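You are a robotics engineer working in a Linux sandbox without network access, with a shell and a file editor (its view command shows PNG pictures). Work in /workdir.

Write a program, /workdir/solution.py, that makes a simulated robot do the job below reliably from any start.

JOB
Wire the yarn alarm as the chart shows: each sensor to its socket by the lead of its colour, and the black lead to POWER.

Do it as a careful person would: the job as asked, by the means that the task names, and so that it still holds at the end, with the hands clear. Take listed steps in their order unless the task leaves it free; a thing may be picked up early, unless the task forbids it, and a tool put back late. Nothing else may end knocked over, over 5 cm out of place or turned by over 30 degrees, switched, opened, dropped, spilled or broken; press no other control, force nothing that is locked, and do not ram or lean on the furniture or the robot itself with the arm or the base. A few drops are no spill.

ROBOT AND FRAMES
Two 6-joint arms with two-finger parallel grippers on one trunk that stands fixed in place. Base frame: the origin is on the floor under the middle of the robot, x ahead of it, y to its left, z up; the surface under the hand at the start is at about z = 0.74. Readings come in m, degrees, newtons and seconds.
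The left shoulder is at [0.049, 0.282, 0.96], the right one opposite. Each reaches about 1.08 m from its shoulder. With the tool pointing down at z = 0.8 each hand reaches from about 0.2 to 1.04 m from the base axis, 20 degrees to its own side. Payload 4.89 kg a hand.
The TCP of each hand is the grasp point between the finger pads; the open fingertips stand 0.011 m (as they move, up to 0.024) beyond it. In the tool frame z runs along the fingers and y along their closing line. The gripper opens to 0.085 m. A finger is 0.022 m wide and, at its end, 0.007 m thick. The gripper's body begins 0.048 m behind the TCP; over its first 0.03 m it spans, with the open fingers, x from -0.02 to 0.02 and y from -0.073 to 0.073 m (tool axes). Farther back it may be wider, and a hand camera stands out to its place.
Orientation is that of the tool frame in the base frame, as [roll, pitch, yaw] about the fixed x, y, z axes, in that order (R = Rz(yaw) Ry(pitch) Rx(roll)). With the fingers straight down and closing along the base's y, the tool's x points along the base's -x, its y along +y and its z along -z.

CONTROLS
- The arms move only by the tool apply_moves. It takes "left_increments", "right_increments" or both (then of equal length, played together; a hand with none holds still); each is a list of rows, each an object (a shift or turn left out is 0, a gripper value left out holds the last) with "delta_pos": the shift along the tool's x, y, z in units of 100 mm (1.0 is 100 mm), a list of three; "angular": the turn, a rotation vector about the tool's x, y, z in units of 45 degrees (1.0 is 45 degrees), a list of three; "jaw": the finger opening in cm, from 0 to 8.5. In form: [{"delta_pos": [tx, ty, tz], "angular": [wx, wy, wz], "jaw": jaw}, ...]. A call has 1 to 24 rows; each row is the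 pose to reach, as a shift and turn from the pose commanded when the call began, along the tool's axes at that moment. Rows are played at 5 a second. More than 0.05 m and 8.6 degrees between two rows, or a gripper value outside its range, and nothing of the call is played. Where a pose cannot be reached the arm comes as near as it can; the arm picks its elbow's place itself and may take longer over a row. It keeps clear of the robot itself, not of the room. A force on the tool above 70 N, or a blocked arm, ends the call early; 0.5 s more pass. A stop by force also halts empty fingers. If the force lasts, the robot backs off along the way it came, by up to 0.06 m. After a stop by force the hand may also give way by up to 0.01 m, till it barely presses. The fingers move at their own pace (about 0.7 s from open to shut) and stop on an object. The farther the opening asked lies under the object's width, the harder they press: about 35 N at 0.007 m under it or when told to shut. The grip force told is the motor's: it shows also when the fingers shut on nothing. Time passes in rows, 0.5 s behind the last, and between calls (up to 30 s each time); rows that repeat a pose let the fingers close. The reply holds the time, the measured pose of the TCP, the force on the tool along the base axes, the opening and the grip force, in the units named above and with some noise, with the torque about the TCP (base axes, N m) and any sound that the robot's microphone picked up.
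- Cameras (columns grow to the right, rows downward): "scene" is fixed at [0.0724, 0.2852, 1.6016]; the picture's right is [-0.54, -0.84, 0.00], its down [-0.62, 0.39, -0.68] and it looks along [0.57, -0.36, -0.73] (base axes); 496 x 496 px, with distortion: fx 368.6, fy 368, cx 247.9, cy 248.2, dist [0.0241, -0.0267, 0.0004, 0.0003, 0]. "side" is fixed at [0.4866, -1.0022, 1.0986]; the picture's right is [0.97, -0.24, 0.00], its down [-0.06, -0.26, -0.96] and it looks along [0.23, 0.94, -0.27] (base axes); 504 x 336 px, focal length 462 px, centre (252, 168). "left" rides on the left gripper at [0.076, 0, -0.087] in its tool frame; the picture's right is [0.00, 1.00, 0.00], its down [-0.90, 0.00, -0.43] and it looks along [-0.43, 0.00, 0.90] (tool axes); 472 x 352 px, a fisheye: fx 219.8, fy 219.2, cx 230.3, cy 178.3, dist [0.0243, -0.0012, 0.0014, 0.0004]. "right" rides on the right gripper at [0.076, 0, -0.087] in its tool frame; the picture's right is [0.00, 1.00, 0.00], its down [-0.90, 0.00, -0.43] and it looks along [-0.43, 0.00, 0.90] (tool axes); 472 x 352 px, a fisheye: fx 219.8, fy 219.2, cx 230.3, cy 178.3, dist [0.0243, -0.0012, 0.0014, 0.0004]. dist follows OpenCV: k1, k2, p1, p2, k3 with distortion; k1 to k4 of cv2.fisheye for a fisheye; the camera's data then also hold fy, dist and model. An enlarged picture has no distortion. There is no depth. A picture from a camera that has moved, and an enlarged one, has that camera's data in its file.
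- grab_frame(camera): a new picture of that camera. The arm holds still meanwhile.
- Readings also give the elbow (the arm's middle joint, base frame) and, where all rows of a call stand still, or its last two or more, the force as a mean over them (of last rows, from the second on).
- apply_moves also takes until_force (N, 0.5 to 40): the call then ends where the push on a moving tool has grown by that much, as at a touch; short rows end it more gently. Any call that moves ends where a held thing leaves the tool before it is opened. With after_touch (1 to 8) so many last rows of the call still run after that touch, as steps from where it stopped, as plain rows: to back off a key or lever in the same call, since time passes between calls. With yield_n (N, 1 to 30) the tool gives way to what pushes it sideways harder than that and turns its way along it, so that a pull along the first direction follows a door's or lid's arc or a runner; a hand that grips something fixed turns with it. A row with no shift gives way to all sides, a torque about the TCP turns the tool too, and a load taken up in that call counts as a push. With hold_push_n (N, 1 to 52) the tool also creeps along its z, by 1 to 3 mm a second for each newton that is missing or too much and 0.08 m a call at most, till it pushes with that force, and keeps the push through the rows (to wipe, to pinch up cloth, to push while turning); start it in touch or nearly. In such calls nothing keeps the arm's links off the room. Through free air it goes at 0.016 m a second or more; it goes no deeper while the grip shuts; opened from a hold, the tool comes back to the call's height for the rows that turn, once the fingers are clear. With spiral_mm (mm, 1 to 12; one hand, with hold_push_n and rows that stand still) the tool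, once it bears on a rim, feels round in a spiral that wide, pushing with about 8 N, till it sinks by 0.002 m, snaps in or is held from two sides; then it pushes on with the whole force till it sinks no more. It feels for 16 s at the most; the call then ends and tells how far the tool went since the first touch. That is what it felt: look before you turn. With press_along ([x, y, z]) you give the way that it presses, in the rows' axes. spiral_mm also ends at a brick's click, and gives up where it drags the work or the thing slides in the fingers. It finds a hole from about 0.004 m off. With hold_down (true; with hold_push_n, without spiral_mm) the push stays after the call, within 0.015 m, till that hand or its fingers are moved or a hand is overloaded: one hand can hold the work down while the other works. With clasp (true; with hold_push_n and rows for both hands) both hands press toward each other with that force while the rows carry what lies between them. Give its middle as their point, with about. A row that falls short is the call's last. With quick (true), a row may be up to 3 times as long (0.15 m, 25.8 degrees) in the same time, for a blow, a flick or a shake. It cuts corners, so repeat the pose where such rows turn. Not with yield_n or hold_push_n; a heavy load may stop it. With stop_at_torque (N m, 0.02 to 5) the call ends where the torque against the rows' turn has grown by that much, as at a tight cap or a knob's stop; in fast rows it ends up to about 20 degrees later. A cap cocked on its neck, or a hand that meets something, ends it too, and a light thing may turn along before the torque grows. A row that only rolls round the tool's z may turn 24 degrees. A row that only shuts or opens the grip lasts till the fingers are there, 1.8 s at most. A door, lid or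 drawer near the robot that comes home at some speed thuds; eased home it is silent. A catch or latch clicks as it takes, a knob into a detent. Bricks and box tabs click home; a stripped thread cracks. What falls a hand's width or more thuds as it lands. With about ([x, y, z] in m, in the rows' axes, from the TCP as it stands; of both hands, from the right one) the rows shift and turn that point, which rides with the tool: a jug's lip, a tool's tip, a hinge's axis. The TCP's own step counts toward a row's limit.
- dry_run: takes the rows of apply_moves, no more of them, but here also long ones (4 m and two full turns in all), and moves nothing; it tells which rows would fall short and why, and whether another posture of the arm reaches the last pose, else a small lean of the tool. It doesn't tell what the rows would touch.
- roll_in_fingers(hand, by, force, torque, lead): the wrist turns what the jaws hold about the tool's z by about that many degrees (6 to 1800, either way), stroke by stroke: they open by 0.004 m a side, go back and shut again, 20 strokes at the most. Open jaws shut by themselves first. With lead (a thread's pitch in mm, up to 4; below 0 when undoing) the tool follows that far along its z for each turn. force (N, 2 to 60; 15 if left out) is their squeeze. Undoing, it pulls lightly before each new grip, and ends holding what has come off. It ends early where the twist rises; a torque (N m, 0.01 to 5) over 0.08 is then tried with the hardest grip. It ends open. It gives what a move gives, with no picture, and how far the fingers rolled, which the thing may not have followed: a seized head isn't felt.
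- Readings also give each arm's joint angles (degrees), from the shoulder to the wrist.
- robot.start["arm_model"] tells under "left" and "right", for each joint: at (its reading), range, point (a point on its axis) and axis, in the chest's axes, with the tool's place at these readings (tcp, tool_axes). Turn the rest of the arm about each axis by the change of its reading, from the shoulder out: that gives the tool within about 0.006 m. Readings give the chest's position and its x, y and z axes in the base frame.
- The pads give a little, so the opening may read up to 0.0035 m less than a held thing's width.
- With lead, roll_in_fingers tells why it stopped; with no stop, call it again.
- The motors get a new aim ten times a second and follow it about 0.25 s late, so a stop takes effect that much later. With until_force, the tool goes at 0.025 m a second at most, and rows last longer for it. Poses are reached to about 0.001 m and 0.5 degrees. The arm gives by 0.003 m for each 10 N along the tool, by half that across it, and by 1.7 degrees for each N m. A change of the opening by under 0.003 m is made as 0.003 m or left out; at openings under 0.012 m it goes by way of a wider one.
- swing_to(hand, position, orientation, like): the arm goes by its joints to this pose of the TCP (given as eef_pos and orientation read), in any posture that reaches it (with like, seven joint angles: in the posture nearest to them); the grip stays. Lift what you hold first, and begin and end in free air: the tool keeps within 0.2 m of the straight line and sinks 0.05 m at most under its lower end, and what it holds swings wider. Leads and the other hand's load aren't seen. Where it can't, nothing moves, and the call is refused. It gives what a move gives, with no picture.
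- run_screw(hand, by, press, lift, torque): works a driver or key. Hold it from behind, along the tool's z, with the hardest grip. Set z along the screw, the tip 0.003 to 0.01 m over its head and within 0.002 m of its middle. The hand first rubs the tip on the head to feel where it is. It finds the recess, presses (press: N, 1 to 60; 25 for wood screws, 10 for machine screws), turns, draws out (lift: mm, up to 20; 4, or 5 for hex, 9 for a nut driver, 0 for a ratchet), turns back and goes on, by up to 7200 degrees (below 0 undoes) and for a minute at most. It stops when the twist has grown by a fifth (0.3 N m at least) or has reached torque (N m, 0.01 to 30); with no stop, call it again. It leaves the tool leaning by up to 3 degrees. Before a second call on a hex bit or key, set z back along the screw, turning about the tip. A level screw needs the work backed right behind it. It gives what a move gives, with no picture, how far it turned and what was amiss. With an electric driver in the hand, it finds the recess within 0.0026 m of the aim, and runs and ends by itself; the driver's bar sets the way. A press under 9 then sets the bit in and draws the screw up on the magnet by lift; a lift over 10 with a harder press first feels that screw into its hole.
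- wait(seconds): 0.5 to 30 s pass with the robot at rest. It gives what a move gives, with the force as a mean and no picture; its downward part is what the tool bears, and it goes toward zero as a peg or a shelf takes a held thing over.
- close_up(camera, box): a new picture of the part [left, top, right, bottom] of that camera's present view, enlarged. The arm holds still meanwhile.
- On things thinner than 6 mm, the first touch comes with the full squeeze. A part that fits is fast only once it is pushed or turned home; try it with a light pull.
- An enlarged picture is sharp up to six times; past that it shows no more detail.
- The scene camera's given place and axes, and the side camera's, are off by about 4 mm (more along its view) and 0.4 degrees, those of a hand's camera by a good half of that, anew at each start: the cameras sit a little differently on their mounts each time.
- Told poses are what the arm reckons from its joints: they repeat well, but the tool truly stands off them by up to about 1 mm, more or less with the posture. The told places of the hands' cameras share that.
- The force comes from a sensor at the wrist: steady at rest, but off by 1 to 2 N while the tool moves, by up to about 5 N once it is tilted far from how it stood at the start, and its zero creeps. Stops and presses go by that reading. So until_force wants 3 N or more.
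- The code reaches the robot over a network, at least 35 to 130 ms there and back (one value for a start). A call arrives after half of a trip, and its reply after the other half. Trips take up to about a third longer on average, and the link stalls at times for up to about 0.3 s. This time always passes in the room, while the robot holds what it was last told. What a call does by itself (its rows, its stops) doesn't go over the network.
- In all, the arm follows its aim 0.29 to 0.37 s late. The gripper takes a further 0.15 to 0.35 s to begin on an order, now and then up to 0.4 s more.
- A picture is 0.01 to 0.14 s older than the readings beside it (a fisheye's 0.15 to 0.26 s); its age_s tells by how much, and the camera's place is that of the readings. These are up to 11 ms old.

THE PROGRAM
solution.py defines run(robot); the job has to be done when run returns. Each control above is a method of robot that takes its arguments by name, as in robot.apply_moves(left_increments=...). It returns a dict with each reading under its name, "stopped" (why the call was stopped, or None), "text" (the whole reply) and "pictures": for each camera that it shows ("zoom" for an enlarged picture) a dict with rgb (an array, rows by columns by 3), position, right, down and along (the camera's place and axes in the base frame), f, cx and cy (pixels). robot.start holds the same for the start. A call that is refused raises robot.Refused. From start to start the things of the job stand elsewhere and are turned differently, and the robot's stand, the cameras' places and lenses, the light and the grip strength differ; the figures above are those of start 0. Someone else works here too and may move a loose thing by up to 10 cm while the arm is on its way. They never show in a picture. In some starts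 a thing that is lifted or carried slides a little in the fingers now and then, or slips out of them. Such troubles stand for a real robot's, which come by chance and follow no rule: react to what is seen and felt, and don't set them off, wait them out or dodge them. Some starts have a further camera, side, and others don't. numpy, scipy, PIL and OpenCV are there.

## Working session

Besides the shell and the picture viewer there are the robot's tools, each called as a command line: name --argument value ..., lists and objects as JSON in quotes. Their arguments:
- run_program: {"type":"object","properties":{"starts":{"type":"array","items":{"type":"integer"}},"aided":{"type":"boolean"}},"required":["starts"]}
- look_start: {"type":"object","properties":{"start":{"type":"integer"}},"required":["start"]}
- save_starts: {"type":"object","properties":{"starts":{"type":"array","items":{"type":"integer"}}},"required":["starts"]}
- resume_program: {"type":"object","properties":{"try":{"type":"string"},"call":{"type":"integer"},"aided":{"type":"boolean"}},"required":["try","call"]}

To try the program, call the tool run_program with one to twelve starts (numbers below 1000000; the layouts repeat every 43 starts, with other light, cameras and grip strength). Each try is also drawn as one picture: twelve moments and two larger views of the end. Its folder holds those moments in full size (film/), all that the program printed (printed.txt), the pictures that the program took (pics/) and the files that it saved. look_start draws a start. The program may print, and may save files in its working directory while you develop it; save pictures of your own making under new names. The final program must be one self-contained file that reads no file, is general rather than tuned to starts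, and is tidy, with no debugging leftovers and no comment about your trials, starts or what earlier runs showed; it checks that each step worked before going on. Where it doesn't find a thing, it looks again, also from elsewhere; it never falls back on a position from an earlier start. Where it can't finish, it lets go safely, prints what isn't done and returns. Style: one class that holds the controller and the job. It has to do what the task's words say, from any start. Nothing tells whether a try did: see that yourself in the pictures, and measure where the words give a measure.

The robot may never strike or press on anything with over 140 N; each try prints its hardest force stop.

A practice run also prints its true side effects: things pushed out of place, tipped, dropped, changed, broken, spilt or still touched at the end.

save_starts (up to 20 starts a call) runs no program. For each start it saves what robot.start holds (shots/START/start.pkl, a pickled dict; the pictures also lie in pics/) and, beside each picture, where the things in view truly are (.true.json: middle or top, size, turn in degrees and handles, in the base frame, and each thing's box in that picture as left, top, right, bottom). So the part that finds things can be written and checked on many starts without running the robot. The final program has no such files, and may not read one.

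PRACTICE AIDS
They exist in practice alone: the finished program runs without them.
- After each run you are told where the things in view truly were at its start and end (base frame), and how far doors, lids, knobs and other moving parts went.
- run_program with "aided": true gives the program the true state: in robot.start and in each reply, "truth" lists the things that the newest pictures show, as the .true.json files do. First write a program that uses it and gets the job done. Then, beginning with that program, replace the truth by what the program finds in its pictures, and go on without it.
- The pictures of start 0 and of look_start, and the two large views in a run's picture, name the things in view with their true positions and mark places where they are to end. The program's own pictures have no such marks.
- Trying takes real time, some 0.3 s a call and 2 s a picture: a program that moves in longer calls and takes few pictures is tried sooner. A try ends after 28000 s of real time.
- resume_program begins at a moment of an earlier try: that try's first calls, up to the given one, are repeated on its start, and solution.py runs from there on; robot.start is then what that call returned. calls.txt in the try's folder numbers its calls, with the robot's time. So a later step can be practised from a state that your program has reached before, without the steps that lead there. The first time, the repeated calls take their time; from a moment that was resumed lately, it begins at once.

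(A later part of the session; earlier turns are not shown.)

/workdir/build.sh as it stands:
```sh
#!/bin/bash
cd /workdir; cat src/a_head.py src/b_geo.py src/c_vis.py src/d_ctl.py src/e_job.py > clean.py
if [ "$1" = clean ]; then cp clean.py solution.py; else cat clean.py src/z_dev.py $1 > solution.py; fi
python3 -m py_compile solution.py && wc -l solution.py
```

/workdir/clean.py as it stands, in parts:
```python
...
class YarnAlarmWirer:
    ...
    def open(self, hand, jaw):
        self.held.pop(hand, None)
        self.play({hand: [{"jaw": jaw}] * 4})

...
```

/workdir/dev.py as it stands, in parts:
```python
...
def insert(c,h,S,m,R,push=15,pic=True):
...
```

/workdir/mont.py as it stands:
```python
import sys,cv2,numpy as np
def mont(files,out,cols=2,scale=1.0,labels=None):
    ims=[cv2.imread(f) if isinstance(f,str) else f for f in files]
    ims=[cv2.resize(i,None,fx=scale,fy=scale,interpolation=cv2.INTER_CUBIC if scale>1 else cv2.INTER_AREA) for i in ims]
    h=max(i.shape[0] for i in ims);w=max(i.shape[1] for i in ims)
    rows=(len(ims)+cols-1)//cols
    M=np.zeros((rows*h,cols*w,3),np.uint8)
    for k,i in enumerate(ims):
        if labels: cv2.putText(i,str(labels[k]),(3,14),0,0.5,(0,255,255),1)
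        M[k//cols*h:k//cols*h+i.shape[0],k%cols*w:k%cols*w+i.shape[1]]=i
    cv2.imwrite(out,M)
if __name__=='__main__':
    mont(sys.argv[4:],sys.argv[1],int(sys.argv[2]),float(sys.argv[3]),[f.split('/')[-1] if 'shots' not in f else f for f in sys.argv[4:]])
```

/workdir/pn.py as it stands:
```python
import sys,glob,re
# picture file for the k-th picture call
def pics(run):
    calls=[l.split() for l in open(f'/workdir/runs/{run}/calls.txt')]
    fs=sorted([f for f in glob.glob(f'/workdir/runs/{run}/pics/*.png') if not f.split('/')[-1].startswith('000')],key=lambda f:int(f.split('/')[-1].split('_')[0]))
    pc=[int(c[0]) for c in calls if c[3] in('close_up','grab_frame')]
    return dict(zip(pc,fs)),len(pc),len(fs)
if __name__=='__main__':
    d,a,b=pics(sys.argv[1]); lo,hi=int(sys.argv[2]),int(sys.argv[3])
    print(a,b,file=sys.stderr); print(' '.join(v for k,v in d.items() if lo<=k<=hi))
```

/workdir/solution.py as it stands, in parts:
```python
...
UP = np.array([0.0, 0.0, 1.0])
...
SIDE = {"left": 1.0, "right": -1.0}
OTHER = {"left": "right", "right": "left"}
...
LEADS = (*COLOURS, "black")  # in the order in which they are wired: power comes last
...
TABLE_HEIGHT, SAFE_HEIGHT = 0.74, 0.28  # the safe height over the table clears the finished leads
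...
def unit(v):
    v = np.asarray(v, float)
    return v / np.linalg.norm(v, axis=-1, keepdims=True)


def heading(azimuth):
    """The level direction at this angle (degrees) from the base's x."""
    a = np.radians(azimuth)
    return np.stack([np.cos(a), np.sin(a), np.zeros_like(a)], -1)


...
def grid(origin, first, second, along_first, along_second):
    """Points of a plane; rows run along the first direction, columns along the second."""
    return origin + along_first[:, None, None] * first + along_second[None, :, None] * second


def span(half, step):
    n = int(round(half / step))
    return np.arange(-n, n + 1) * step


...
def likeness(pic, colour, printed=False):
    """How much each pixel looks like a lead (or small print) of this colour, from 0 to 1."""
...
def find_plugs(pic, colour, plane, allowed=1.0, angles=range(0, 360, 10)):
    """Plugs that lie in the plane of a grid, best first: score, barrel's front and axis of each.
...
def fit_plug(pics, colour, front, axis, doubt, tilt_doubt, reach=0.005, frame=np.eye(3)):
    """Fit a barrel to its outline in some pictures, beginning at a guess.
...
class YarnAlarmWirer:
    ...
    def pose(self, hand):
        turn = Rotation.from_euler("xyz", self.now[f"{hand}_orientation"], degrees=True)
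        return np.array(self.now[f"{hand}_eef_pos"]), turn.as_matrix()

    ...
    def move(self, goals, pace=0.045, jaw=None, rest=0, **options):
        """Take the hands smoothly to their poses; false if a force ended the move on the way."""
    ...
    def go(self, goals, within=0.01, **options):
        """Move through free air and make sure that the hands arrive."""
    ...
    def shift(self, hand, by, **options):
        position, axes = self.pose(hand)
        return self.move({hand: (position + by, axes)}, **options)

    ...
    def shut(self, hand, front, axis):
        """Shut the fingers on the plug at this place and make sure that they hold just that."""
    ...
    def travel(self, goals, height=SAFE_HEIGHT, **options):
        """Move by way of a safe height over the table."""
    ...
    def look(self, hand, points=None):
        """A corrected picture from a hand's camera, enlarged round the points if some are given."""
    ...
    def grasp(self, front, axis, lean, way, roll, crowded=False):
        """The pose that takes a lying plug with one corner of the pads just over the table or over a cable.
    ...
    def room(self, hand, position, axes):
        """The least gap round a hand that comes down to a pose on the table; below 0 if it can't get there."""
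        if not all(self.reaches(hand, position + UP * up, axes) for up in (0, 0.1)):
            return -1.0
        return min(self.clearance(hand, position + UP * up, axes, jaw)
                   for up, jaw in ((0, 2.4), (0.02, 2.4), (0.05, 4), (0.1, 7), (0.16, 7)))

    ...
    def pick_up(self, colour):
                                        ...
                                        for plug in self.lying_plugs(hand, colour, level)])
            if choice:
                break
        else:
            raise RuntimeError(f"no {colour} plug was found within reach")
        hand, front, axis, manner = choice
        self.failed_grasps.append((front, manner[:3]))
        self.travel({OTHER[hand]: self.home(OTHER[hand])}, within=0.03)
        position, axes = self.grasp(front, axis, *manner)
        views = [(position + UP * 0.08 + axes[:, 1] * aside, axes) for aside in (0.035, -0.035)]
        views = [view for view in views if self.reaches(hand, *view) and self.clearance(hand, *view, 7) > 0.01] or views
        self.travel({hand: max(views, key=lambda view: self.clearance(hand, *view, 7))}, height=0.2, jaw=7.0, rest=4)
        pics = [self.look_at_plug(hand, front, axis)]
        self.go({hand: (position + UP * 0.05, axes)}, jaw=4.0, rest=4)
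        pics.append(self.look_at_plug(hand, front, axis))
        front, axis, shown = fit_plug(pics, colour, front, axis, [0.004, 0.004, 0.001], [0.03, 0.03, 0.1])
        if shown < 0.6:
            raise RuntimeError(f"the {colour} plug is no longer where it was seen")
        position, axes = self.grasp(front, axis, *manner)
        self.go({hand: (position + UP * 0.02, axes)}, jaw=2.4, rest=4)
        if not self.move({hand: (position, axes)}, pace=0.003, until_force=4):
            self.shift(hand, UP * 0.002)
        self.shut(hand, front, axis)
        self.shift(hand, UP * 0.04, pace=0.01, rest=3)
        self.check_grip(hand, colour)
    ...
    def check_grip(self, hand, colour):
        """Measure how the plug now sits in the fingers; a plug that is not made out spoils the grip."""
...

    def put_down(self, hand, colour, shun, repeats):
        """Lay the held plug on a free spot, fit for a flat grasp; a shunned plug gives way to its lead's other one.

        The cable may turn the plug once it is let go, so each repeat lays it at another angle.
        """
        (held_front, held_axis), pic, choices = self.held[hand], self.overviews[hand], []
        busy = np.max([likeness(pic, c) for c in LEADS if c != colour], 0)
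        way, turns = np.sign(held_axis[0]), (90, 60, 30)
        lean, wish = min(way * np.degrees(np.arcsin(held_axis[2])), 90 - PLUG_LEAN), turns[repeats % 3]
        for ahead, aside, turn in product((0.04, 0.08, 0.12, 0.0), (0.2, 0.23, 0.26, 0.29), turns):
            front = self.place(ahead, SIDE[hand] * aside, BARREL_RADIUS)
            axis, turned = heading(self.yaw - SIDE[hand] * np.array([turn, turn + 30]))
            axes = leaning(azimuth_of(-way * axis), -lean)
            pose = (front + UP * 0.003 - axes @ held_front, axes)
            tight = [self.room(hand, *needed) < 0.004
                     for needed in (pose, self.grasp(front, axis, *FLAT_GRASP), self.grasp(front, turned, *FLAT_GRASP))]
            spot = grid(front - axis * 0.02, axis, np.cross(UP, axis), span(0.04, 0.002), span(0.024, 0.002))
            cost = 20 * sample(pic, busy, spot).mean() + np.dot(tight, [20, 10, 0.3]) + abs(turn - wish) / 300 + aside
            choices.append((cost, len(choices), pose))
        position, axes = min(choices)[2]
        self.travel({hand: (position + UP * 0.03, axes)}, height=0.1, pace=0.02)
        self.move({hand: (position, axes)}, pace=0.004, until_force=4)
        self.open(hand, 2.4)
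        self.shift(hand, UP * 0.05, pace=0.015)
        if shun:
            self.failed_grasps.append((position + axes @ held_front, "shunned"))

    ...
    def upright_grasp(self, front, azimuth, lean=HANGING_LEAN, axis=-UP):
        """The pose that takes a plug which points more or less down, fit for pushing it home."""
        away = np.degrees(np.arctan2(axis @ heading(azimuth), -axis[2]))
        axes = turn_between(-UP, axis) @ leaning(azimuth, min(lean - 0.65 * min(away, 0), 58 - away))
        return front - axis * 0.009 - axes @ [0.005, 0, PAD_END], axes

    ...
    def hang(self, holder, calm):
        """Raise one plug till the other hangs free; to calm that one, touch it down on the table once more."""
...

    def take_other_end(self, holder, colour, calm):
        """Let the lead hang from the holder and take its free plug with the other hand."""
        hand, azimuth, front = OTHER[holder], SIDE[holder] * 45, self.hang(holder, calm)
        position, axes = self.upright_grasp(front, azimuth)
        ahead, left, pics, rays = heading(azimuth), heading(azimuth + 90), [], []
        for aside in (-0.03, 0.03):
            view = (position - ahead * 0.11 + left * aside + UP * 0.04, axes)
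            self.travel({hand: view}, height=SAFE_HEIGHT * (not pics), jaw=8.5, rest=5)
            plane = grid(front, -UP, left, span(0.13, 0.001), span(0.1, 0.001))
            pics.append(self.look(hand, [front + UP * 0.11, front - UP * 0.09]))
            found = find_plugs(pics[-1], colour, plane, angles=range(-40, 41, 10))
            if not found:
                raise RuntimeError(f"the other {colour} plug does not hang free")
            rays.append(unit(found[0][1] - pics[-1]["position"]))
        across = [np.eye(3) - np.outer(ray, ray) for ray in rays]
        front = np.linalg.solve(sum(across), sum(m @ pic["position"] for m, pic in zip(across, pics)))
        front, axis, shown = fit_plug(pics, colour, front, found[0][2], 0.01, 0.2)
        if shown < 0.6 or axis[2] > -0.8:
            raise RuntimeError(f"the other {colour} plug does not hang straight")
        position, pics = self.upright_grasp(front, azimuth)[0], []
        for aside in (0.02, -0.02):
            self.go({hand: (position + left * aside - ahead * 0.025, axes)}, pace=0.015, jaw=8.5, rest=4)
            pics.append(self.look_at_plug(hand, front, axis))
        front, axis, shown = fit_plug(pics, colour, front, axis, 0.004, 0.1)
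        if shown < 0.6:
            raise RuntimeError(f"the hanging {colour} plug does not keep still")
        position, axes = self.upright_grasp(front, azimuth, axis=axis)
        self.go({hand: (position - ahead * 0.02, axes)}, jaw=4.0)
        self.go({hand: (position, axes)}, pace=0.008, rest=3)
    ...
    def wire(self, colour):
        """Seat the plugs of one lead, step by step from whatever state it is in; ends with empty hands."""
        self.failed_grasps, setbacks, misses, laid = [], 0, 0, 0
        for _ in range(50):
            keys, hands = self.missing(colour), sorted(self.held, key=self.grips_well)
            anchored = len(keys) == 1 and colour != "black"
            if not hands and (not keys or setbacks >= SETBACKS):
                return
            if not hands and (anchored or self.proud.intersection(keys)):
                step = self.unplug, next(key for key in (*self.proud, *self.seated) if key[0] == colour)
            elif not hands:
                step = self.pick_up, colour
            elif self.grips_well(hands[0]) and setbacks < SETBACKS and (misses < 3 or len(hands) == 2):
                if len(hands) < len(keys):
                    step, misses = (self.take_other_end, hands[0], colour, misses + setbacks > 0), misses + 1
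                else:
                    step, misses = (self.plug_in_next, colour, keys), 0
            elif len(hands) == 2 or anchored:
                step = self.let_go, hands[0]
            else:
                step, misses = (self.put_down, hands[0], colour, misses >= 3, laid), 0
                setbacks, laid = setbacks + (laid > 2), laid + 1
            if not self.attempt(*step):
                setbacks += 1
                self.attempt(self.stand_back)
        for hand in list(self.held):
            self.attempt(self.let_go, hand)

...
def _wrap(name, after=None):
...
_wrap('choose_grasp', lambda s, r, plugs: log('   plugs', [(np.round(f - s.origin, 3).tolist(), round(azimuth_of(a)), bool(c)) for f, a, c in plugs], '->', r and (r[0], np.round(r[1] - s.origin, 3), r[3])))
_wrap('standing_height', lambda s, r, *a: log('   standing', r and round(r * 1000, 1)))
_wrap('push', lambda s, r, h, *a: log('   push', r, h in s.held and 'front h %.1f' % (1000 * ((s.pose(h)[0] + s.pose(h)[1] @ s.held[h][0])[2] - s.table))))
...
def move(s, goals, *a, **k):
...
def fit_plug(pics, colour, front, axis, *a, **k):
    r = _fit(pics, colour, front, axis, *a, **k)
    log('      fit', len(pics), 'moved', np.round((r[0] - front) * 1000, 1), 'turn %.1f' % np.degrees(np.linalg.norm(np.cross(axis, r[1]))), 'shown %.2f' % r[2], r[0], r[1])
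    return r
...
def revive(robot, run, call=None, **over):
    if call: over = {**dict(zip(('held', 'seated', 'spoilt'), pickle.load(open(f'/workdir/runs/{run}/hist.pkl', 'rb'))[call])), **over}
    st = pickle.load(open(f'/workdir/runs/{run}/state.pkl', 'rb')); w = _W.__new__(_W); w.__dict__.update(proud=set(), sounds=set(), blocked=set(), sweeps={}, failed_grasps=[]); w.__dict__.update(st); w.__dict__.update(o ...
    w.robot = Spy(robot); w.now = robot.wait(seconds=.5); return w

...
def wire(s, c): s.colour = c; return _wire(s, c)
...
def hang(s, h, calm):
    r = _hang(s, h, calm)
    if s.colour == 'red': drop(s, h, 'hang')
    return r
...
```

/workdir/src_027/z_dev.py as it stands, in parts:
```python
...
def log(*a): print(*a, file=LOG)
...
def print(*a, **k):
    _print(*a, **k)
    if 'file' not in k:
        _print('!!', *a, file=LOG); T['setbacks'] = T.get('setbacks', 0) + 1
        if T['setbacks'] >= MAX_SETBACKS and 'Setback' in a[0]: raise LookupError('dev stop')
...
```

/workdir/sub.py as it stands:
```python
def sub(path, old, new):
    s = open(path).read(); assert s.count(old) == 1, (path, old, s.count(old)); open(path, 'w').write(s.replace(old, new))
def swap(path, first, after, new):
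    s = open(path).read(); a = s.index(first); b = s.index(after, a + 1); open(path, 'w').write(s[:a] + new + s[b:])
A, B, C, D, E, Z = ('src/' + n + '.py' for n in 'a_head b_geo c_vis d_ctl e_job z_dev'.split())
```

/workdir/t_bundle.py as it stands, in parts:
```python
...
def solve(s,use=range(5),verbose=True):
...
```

View /workdir/v/a.png

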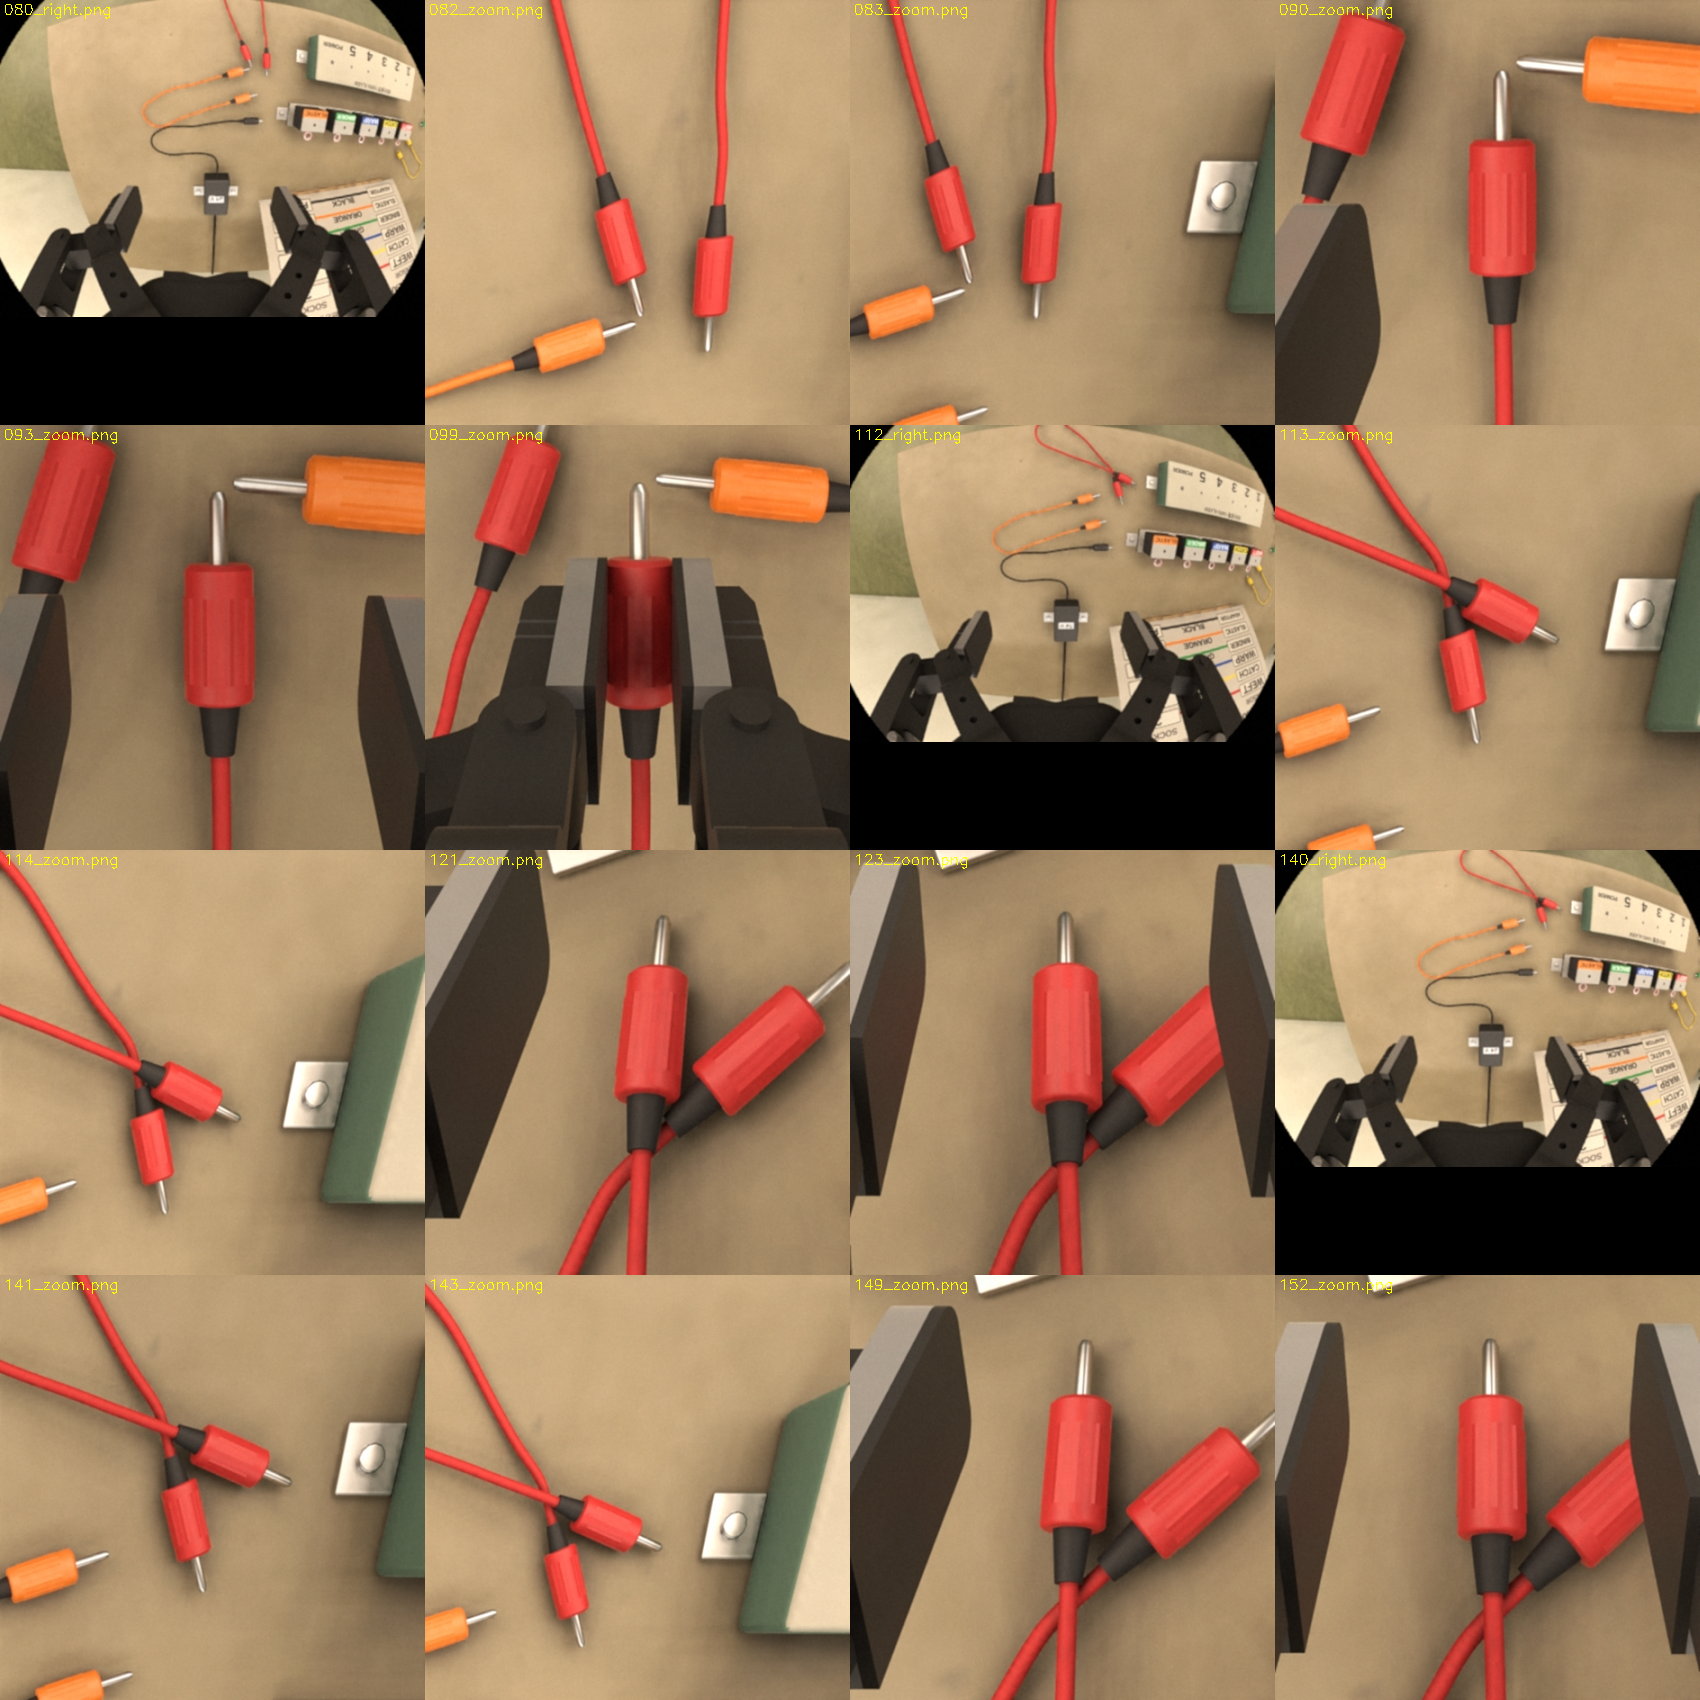

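```bash
cd /workdir && grep -E "^#|!!|pop|SHORT|TIGHT|70 N|POOR|CABLE|standing [3-9]" runs/027_start159/log.txt | sed -E 's/ \[\[.*//' | cut -c1-150 | sed -n 1,75p
```

```text
#1 t=2 find_rig
#4 t=6 measure_holes
#27 t=52 read_chart
#30 t=60 pick_up red
#49 t=88 take_other_end right red
#52 INJECT hang right
!! Setback: the plug has left the right hand.
#60 t=114 pick_up red
#79 t=143 take_other_end right red
#100 t=184 plug_in_next red
#107 t=199 feel_into left ('red', 'sensor') -10.0
#127 t=232 push_home left ('red', 'sensor') -10.0
#135 t=250 plug_in_next red
#140 t=256 feel_into right ('red', 'socket') 10.0
#155 t=281 push_home right ('red', 'socket') 10.0
#158 t=290 press_shoulder right ('red', 'socket') 10.0
   standing 5.5
#164 t=303 draw_out right ('red', 'socket') 10.0 0.0054733188547233524
!! Setback: the red plug does not go home in its socket.
#170 t=316 plug_in_next red
#182 t=334 feel_into right ('red', 'socket') 10.0
#190 t=348 push_home right ('red', 'socket') 10.0
#198 t=365 pick_up yellow
   #217 grip left [-13.3   0.9  21.4] ang -89.9 POOR 0.0127 
#217 t=392 put_down left yellow
#223 t=405 pick_up yellow
#243 t=437 take_other_end left yellow
#261 t=467 plug_in_next yellow
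#264 INJECT abreast right
!! Setback: the plug has left the right hand.
#270 t=488 take_other_end left yellow
!! Setback: the other yellow plug does not hang straight.
#286 t=524 take_other_end left yellow
!! Setback: the other yellow plug does not hang straight.
#301 t=553 take_other_end left yellow
!! Setback: the other yellow plug does not hang straight.
#316 t=582 put_down left yellow
#322 t=597 pick_up yellow
   #342 grip left [ 6.4 -0.8 28.3] ang 67.9 POOR 0.0127 
#342 t=627 put_down left yellow
#349 t=643 pick_up yellow
   #370 grip left [ 1.5 -0.3 38.3] ang 34.4 POOR 0.0127 
#370 t=678 put_down left yellow
#376 t=689 pick_up yellow
   #406 grip left [-1.3  0.6 31.1] ang 35.4 POOR 0.0127 
#406 t=731 put_down left yellow
   SHORT #412 left [-4.7  5.8 -5.1]
#412 t=743 pick_up yellow
   #434 grip left [13.  -0.6 18.6] ang 90.9 POOR 0.0127 
#434 t=774 put_down left yellow
#441 t=789 pick_up yellow
   #442 left None | stopped in row 6 (left hand): the force on the tool passed its limit at 86 N (the readings are from after the  | pop, thud [0.772,
!! Setback: a hand was stopped on its way.
#448 t=803 inspect
   standing 3.5
#478 t=844 come_to ('red', 'sensor')
#485 t=855 come_to ('red', 'socket')
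#497 t=874 unplug ('red', 'sensor')
#497 t=874 come_to ('red', 'sensor')
#504 t=885 draw_out left ('red', 'sensor') -10.0 0.0017225469925483683
   #507 left None |  | pop [0.8816, 0.2371, 0.865] F [-2.1, 0.5, 0.0] 0.0127
#508 t=896 take_other_end left red
!! Setback: the plug has left the left hand.
#515 t=913 pick_up red
!! Setback: the fingers did not shut on a plug.
   SHORT #532 left [-0.9 -0.2 -7.6]
#536 t=944 pick_up red
!! Setback: the fingers did not shut on a plug.
#560 t=988 pick_up red
   #600 grip left [ 0.6  0.1 38.2] ang 34.3 POOR 0.0127 
#600 t=1043 put_down left red
#605 t=1055 pick_up red
!! Setback: the fingers did not shut on a plug.
#631 t=1100 pick_up red
   #650 grip left [ 0.8  0.6 37.6] ang 34.0 POOR 0.0127 
```

```bash
cd /workdir && awk '/INJECT abreast/{p=1} p{print} /#448/{exit}' runs/027_start159/log.txt | grep -v "fit 1" | cut -c1-190 | head -60; python3 mont.py v/a.png 5 0.75 $(python3 pn.py 027_start159 262 441 2>/dev/null | tr ' ' '\n' | grep -v right | awk 'NR<=12 || NR%2==0' | head -25)
```

```text
#264 INJECT abreast right
   #265 right None |  | thud [0.7879, 0.0945, 1.0305] F [0.1, -1.9, 1.2] 0.0304
!! Setback: the plug has left the right hand.
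#270 t=488 take_other_end left yellow
      fit 2 moved [14.7  9.1 -1.7] turn 28.5 shown 0.46 [0.7849 0.2455 0.8956] [ 0.6817  0.0189 -0.7314]
!! Setback: the other yellow plug does not hang straight.
#286 t=524 take_other_end left yellow
      fit 2 moved [12.3  6.6 -0.1] turn 26.2 shown 0.50 [0.7855 0.2452 0.8953] [ 0.6394 -0.0571 -0.7667]
!! Setback: the other yellow plug does not hang straight.
#301 t=553 take_other_end left yellow
      fit 2 moved [13.   8.3 -1.2] turn 28.3 shown 0.43 [0.7835 0.245  0.896 ] [ 0.665   0.0326 -0.7462]
!! Setback: the other yellow plug does not hang straight.
#316 t=582 put_down left yellow
   #320 left 4 |  | None [0.8438, 0.326, 0.7666] F [0.9, -0.7, -0.2] 0.0127
#322 t=597 pick_up yellow
   plugs [([-0.017, 0.176, 0.006], -177, False), ([0.085, 0.194, 0.005], -31, True)] -> ('left', array([-0.017,  0.176,  0.006]), (20, 1, 10, np.False_))
      fit 2 moved [ 0.7 -0.2  0.4] turn 1.4 shown 1.00 [0.7626 0.2753 0.7462] [-0.9973 -0.0648 -0.0355]
   #339 left 4 |  | None [0.7784, 0.2805, 0.7702] F [-0.3, 0.2, -0.5] 0.0244
   #342 grip left [ 6.4 -0.8 28.3] ang 67.9 POOR 0.0127 
#342 t=627 put_down left yellow
   #347 left 4 |  | None [0.7645, 0.3073, 0.7731] F [1.4, 0.4, -0.2] 0.0127
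#349 t=643 pick_up yellow
   plugs [([0.076, 0.172, 0.006], 0, True), ([-0.005, 0.198, 0.007], -64, True)] -> ('left', array([-0.005,  0.198,  0.007]), (55.0, 1, 0, np.True_))
      fit 2 moved [-1.3  0.2 -0. ] turn 0.9 shown 1.00 [0.773  0.2972 0.7463] [ 0.4325 -0.9016 -0.0068]
   #367 left 4 |  | None [0.7594, 0.3252, 0.7669] F [1.5, -0.7, -0.3] 0.024
   #370 grip left [ 1.5 -0.3 38.3] ang 34.4 POOR 0.0127 
#370 t=678 put_down left yellow
   #374 left 4 |  | None [0.8835, 0.3269, 0.7698] F [1.1, -0.5, -0.3] 0.0127
#376 t=689 pick_up yellow
   plugs [([0.057, 0.17, 0.006], -174, False)] -> None
   plugs [([0.056, 0.17, 0.007], -172, False), ([0.117, 0.209, 0.007], -46, False)] -> ('left', array([0.117, 0.209, 0.007]), (55.0, 1, 0, np.False_))
      fit 2 moved [-1.7  0.2 -0.6] turn 0.2 shown 0.68 [0.8944 0.3085 0.7457] [ 0.6964 -0.7176  0.0062]
   #403 left 4 |  | None [0.8724, 0.3307, 0.7633] F [0.5, -1.5, 1.1] 0.0244
   #406 grip left [-1.3  0.6 31.1] ang 35.4 POOR 0.0127 
#406 t=731 put_down left yellow
   #410 left 4 | stopped in row 5 (left hand): F | None [0.7718, 0.3169, 0.7977] F [14.9, -8.2, 3.7] 0.0127
   SHORT #412 left [-4.7  5.8 -5.1]
#412 t=743 pick_up yellow
   plugs [([0.039, 0.174, 0.007], -174, False), ([0.032, 0.193, 0.006], -2, True)] -> ('left', array([0.039, 0.174, 0.007]), (0, 1, 0, np.False_))
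      fit 2 moved [-0.1 -0.5 -0.1] turn 0.6 shown 0.68 [0.8179 0.2731 0.7463] [-0.993  -0.1167  0.0155]
   #431 left 4 |  | None [0.8309, 0.2747, 0.7648] F [-0.5, 1.1, 0.2] 0.0244
   #434 grip left [13.  -0.6 18.6] ang 90.9 POOR 0.0127 
#434 t=774 put_down left yellow
   #439 left 4 | stopped in row 8 (left hand): F | None [0.7695, 0.304, 0.7832] F [2.9, -2.1, 1.5] 0.0127
#441 t=789 pick_up yellow
   #442 left None | stopped in row 6 (left hand): the force on the tool passed its limit at 86 N (the readings are from after the  | pop, thud [0.772, 0.2918, 0.9636] F [0.6, 1.0, -1.7] 0.02
!! Setback: a hand was stopped on its way.
#448 t=803 inspect
```

View /workdir/v/a.png

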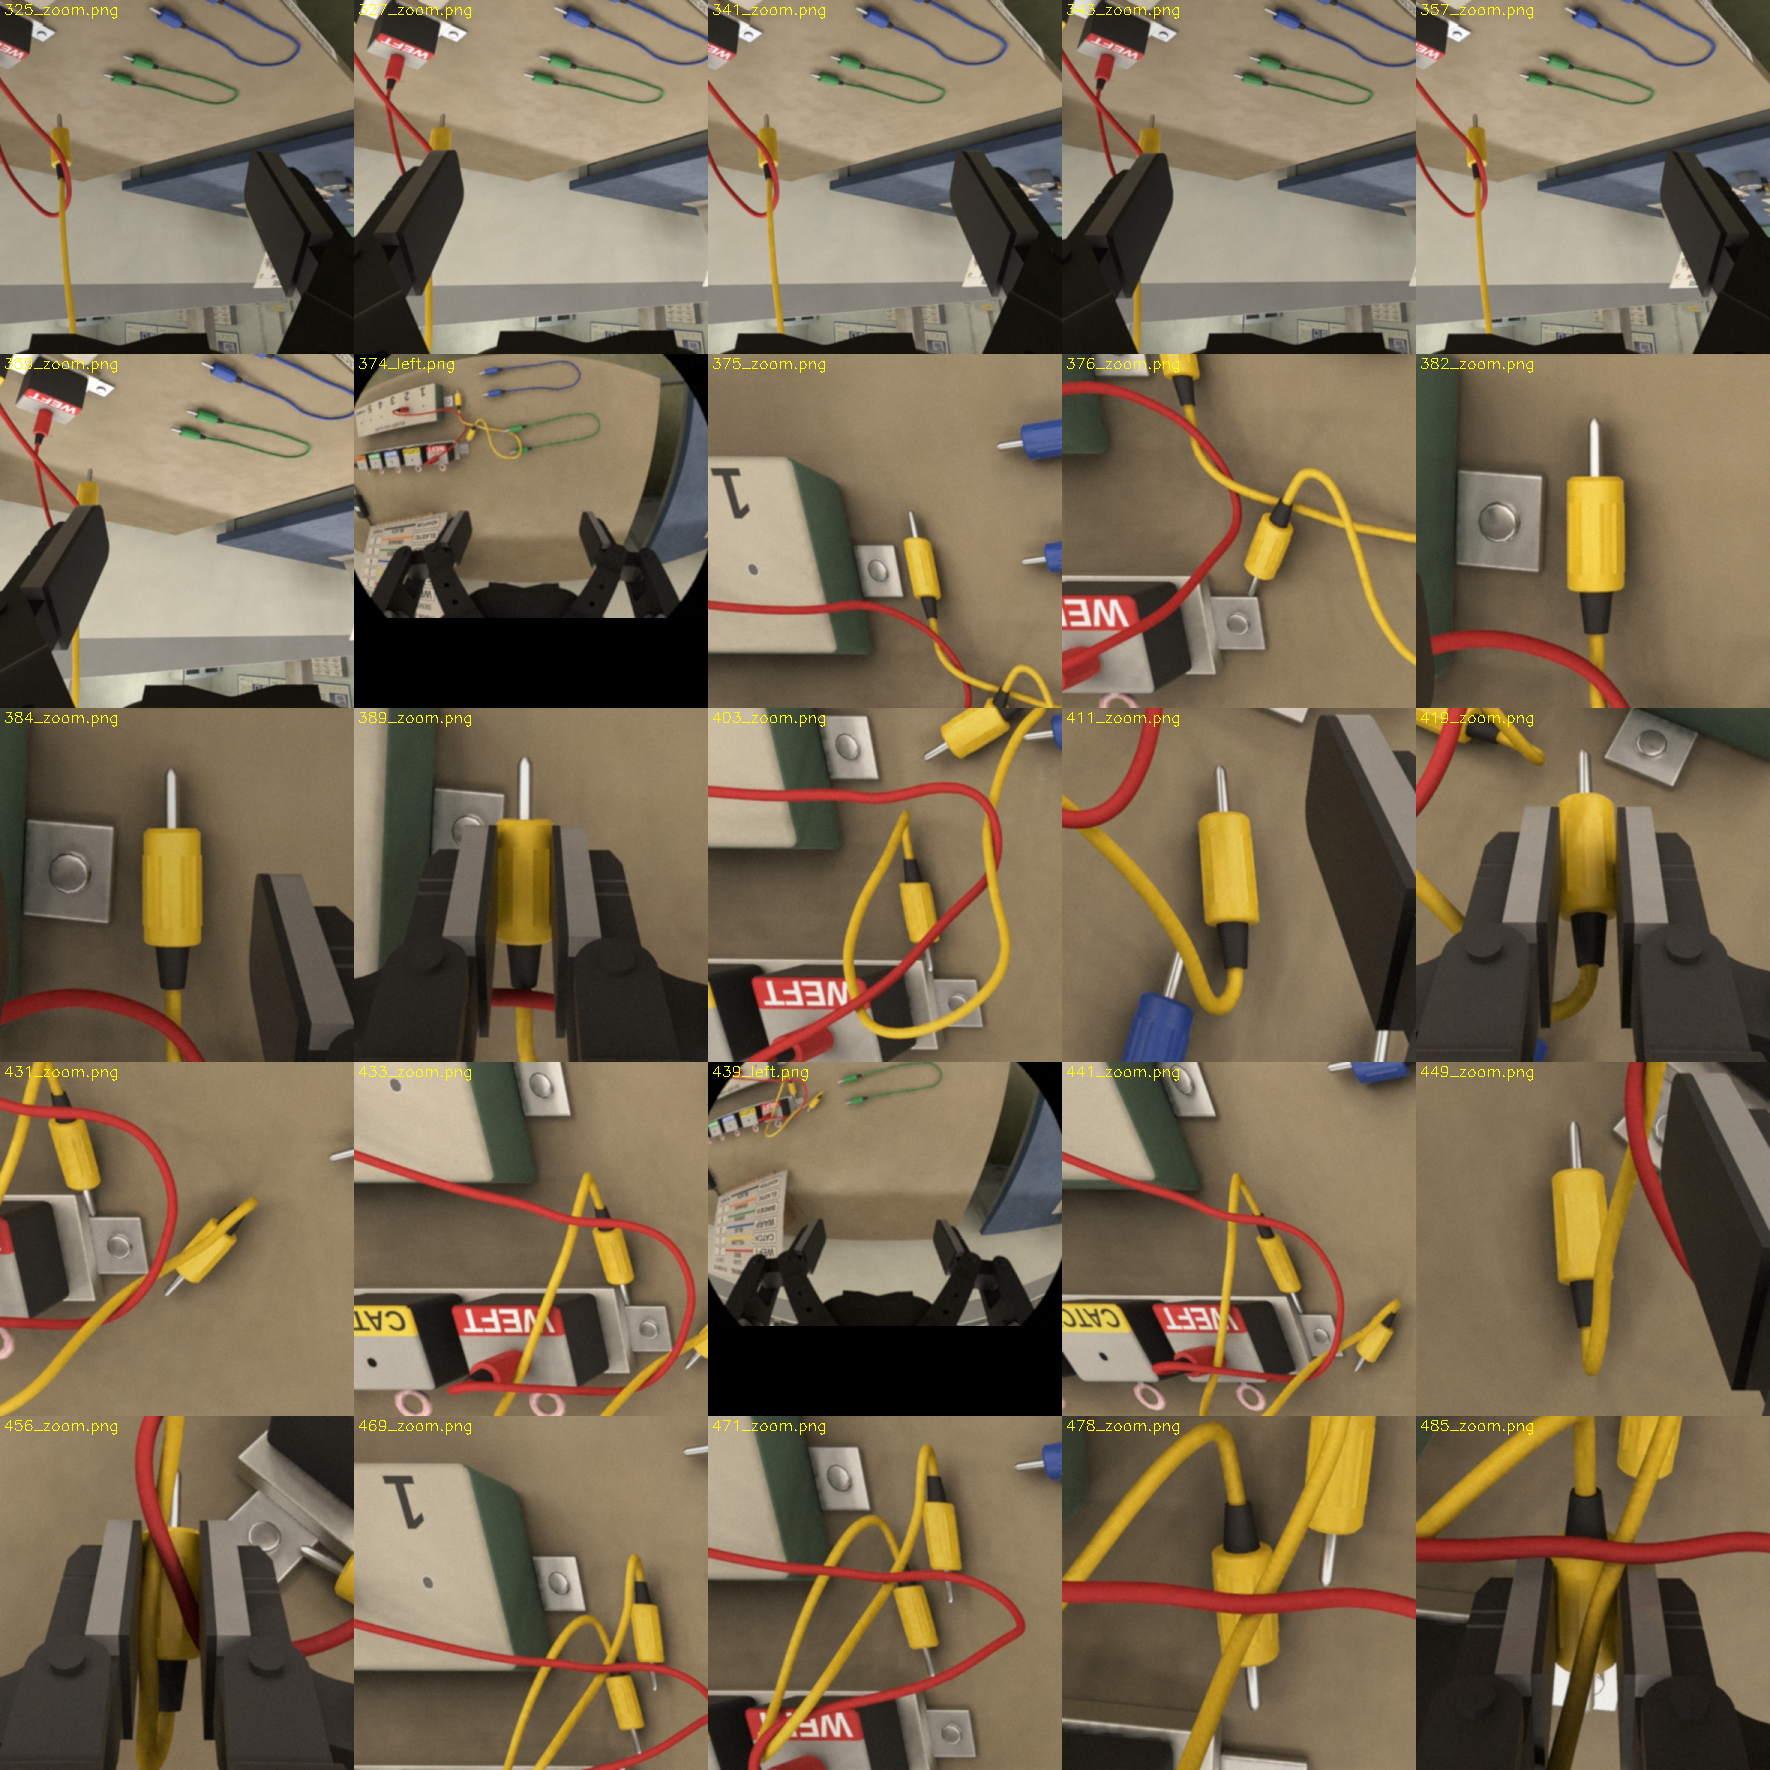

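```bash
cd /workdir && for f in runs/02[2-6]_start*/log.txt; do awk -v f=$f '/plugs \[/{g=$0; sub(/.*-> /,"",g)} / 4 \| stopped/&&/0\.02[34]/{print f, g, $0}' $f; done | sed -E 's/runs.//; s/.log.txt//; s/array\([^)]*\),//; s/stopped in row//; s/\((left|right) hand\)//' | cut -c1-170; python3 - <<'EOF'
import re,glob,numpy as np,pickle
from clean import *
D=[]
for f in sorted(glob.glob('runs/02[46]_start*/log.txt')):
    L=open(f).read().split('\n')
    for i,l in enumerate(L):
        if 'take_other_end' in l and 'fit 2' in L[i+1]:
            m=re.search(r'shown (\S+) \[(.*?)\] \[(.*?)\]',L[i+1]); D.append((float(m[1]),np.degrees(np.arccos(-float(m[3].split()[2]))),float(m[2].split()[2])))
D=np.array(D); print(len(D),np.percentile(D,[0,2,10,50,90,98,100],axis=0).round(2))
EOF
```

```text
022_start55 ('right',  (55.0, 1, np.False_))    #274 right 4 |  9 : F | None [0.7804, -0.3676, 0.7626] F [-0.8, -0.6, 0.5] 0.0244
023_start61 ('left',  (55.0, 1, np.True_))    #905 left 4 |  8 : F | None [0.7733, 0.3099, 0.775] F [2.9, -1.2, -0.2] 0.0245
023_start61 ('left',  (49, 1, np.True_))    #928 left 4 |  8 : F | None [0.7726, 0.3126, 0.7763] F [3.5, -0.9, -1.4] 0.0245
023_start69 ('right',  (55.0, 1, np.False_))    #46 right 4 |  9 : F | None [0.6666, -0.3294, 0.7627] F [1.0, 2.0, -0.4] 0.0242
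024_start105 ('left',  (55.0, 1, np.False_))    #218 left 4 |  9 : F | None [0.8474, 0.3684, 0.7625] F [0.5, 0.1, 3.5] 0.0241
025_start77 ('left',  (55.0, 1, np.False_))    #456 left 4 |  9 : F | None [0.6253, 0.2087, 0.7626] F [-2.3, 1.3, 4.5] 0.0241
025_start80 ('left',  (55.0, 1, True))    #196 left 4 |  9 : F | None [0.8732, 0.0747, 0.8189] F [0.8, 0.6, 2.1] 0.024
026_start116 ('right',  (25, 1, 0, np.True_))    #381 right 4 |  6 : F | None [0.8032, -0.0794, 0.7823] F [-0.1, -1.0, -0.9] 0.0245
026_start116 ('right',  (0, 1, 0, np.True_))    #406 right 4 |  7 : F | None [0.8049, -0.0824, 0.7788] F [0.4, -1.0, 0.9] 0.0245
026_start116 ('right',  (25, 1, 0, np.True_))    #436 right 4 |  7 : F | None [0.7828, -0.1114, 0.7786] F [0.2, 0.3, 0.5] 0.024
026_start116 ('right',  (0, 1, 0, np.True_))    #459 right 4 |  7 : F | None [0.778, -0.1106, 0.7781] F [0.3, -0.9, 1.1] 0.024
026_start116 ('right',  (0, -1, 0, np.True_))    #483 right 4 |  6 : F | None [0.7773, -0.1116, 0.7777] F [-0.2, -1.1, 1.1] 0.0245
026_start116 ('right',  (0, -1, 0, np.False_))    #542 right 4 |  7 : F | None [0.8722, -0.1178, 0.7741] F [0.2, -0.3, 1.3] 0.0245
113 [[ 0.    1.62 -0.03]
 [ 0.87  2.02  0.88]
 [ 0.93  3.03  0.89]
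 [ 1.    5.5   0.89]
 [ 1.    7.86  0.89]
 [ 1.   18.7   0.89]
 [ 1.   27.18  0.9 ]]
```

```bash
cd /workdir && cat > /tmp/e3.py <<'EOF'
from sub import *
sub(E, '''        position, axes = self.grasp(front, axis, *manner)
        self.go({hand: (position + UP * 0.02, axes)}, jaw=2.4, rest=4)
        if not self.move({hand: (position, axes)}, pace=0.003, until_force=4):
            self.shift(hand, UP * 0.002)
        self.shut(hand, front, axis)
        self.shift(hand, UP * 0.04, pace=0.01, rest=3)
        self.check_grip(hand, colour)
        self.failed_grasps.pop()
''', '''        self.come_down(hand, *self.grasp(front, axis, *manner), axis * [1, 1, 0])
        self.shut(hand, front, axis)
        self.shift(hand, UP * 0.04, pace=0.01, rest=3)
        self.check_grip(hand, colour)
        self.failed_grasps.pop()

    def come_down(self, hand, position, axes, along):
        """Lower the open fingers round a lying plug.

        If a finger lands on something, come down before or behind the plug and slide along it, to shove that aside.
        """
        for slide in (0, 0.03, -0.03):
            start = position + along * slide
            if not slide or self.room(hand, start, axes) > 0.002:
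                self.go({hand: (start + UP * 0.02, axes)}, jaw=2.4, rest=4)
                if not self.move({hand: (start, axes)}, pace=0.003, until_force=4):
                    self.shift(hand, UP * 0.002)
                if self.pose(hand)[0][2] < position[2] + 0.006:
                    if not slide or self.shift(hand, along * -slide, pace=0.003, until_force=8):
                        return
                self.shift(hand, UP * 0.015)
        raise RuntimeError("the fingers do not get down round the plug")
''')
sub(E, 'busy = np.max([likeness(pic, c) for c in LEADS if c != colour], 0)', 'busy = np.max([likeness(pic, colour) for colour in LEADS], 0)')
sub(E, 'def put_down(self, hand, colour, shun, repeats):', 'def put_down(self, hand, shun, repeats):')
sub(E, '(self.put_down, hands[0], colour, misses >= 3, laid)', '(self.put_down, hands[0], misses >= 3, laid)')
swap(E, '    def take_other_end(', '        if shown < 0.6 or axis[2] > -0.8:', '''    def hanging_plug(self, hand, colour, place, azimuth):
        """Look from two sides for the plug that hangs near a place; gives its front, its axis and how well it is shown."""
        position, axes = self.upright_grasp(place, azimuth)
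        ahead, left, pics, rays = heading(azimuth), heading(azimuth + 90), [], []
        for aside in (-0.03, 0.03):
            view = (position - ahead * 0.11 + left * aside + UP * 0.04, axes)
            self.travel({hand: view}, height=SAFE_HEIGHT * (not pics), jaw=8.5, rest=5)
            plane = grid(place, -UP, left, span(0.13, 0.001), span(0.1, 0.001))
            pics.append(self.look(hand, [place + UP * 0.11, place - UP * 0.09]))
            found = find_plugs(pics[-1], colour, plane, angles=range(-40, 41, 10))
            if not found:
                raise RuntimeError(f"the other {colour} plug does not hang free")
            rays.append(unit(found[0][1] - pics[-1]["position"]))
        across = [np.eye(3) - np.outer(ray, ray) for ray in rays]
        front = np.linalg.solve(sum(across), sum(m @ pic["position"] for m, pic in zip(across, pics)))
        return fit_plug(pics, colour, front, found[0][2], 0.01, 0.2)

    def take_other_end(self, holder, colour, calm):
        """Let the lead hang from the holder and take its free plug with the other hand."""
        hand, azimuth, place = OTHER[holder], SIDE[holder] * 45, self.hang(holder, calm)
        front, axis, shown = self.hanging_plug(hand, colour, place, azimuth)
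        if 0.03 < np.linalg.norm((place - front)[:2]) < 0.12:
            self.shift(holder, (place - front) * [1, 1, 0], pace=0.002, rest=5)
            front, axis, shown = self.hanging_plug(hand, colour, place, azimuth)
''')
sub(E, '''        position, pics = self.upright_grasp(front, azimuth)[0], []
''', '''        (position, axes), ahead, left, pics = self.upright_grasp(front, azimuth), heading(azimuth), heading(azimuth + 90), []
''')
sub(E, '''        (position, axes), ahead, left, pics = self.upright_grasp(front, azimuth), heading(azimuth), heading(azimuth + 90), []
''', '''        position, axes = self.upright_grasp(front, azimuth)
        ahead, left, pics = heading(azimuth), heading(azimuth + 90), []
''')
sub(Z, "_wrap('standing_height'", "_wrap('hanging_plug', lambda s, r, h, c, place, az: log('   hangs off', np.round((r[0] - place) * 1000), 'tilt %.0f' % np.degrees(np.arccos(-r[1][2])), 'shown %.2f' % r[2]))\n_wrap('standing_height'")
EOF
python3 -c "import sys; sys.path.insert(0,'.'); exec(open('/tmp/e3.py').read())" && cat src/x1.py && cat > src/x1.py <<'EOF'

def run(robot):
    import os
    name, call, colour = {'121': ('027_start121', 85, 'red'), '159': ('027_start159', 270, 'yellow'), '116': ('026_start116', 365, 'red')}[WHICH]
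    w = revive(robot, name, call, proud=set(), sounds=set(), blocked=set(), sweeps={}, failed_grasps=[])
    try: w.wire(colour)
    except Exception: log(traceback.format_exc())
    log('end', w.robot.n, w.now['clock'], sorted(w.seated))
EOF
./build.sh src/x1.py && echo "WHICH='121'" >> solution.py; sed -n 83,87p runs/027_start121/calls.txt
```

```text
def run(robot):
    w = revive(robot, '020_start21', call=278)
    key = ('orange', 'sensor')
    w.clear_hole('right', key, 10.)
    w.check_grip('right', 'orange')
    w.feel_into('right', key, 10.)
    w.push_home('right', key, 10.)
    w.wire('orange')
    log('end', w.seated)
1386 solution.py
83 148.7 s apply_moves
84 150.6 s apply_moves
85 152.2 s apply_moves
86 154.1 s apply_moves
87 158.0 s apply_moves
```

resume_program --try "027_start121" --call 85

```text
start 121: the program ran to its end; ended at 360 s after 118 calls; force stops 0; side effects: none; picture: runs/028_start121/film.png
truly, at the start (base frame, m): red lead middle [0.65, -0.297, 0.743]; red plug middle [0.614, -0.194, 0.746], turned -179.0 degrees; red plug middle [0.662, -0.188, 0.746], turned 29.0 degrees; yellow lead middle [0.892, 0.355, 0.743]; yellow plug middle [0.817, 0.275, 0.746], turned 137.0 degrees; yellow plug middle [0.858, 0.251, 0.746], turned 142.0 degrees; blue lead middle [0.661, 0.418, 0.744]; blue plug middle [0.618, 0.308, 0.746], turned 167.0 degrees; blue plug middle [0.671, 0.319, 0.746], turned -11.0 degrees; green lead middle [0.721, 0.45, 0.743]; green plug middle [0.72, 0.352, 0.747], turned -1.0 degrees; green plug middle [0.763, 0.34, 0.746], turned -175.0 degrees; orange lead middle [0.771, -0.315, 0.743]; orange plug middle [0.714, -0.222, 0.746], turned -168.0 degrees; orange plug middle [0.76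, -0.206, 0.746], turned 179.0 degrees; power lead middle [0.842, -0.302, 0.742]
truly, at the end (base frame, m): red lead middle [0.748, 0.169, 0.801]; red plug middle [0.791, 0.186, 0.801], turned 3.0 degrees; red plug middle [0.679, 0.116, 0.791], turned 127.0 degrees; yellow lead middle [0.892, 0.355, 0.743]; yellow plug middle [0.817, 0.275, 0.746], turned 137.0 degrees; yellow plug middle [0.858, 0.251, 0.746], turned 142.0 degrees; blue lead middle [0.661, 0.418, 0.744]; blue plug middle [0.618, 0.308, 0.746], turned 167.0 degrees; blue plug middle [0.671, 0.319, 0.746], turned -11.0 degrees; green lead middle [0.721, 0.45, 0.743]; green plug middle [0.72, 0.352, 0.747], turned -1.0 degrees; green plug middle [0.763, 0.34, 0.746], turned -175.0 degrees; orange lead middle [0.771, -0.315, 0.743]; orange plug middle [0.715, -0.221, 0.747], turned -171.0 degrees; orange plug middle [0.76, -0.206, 0.746], turned 179.0 degrees; power lead middle [0.842, -0.302, 0.742]
```

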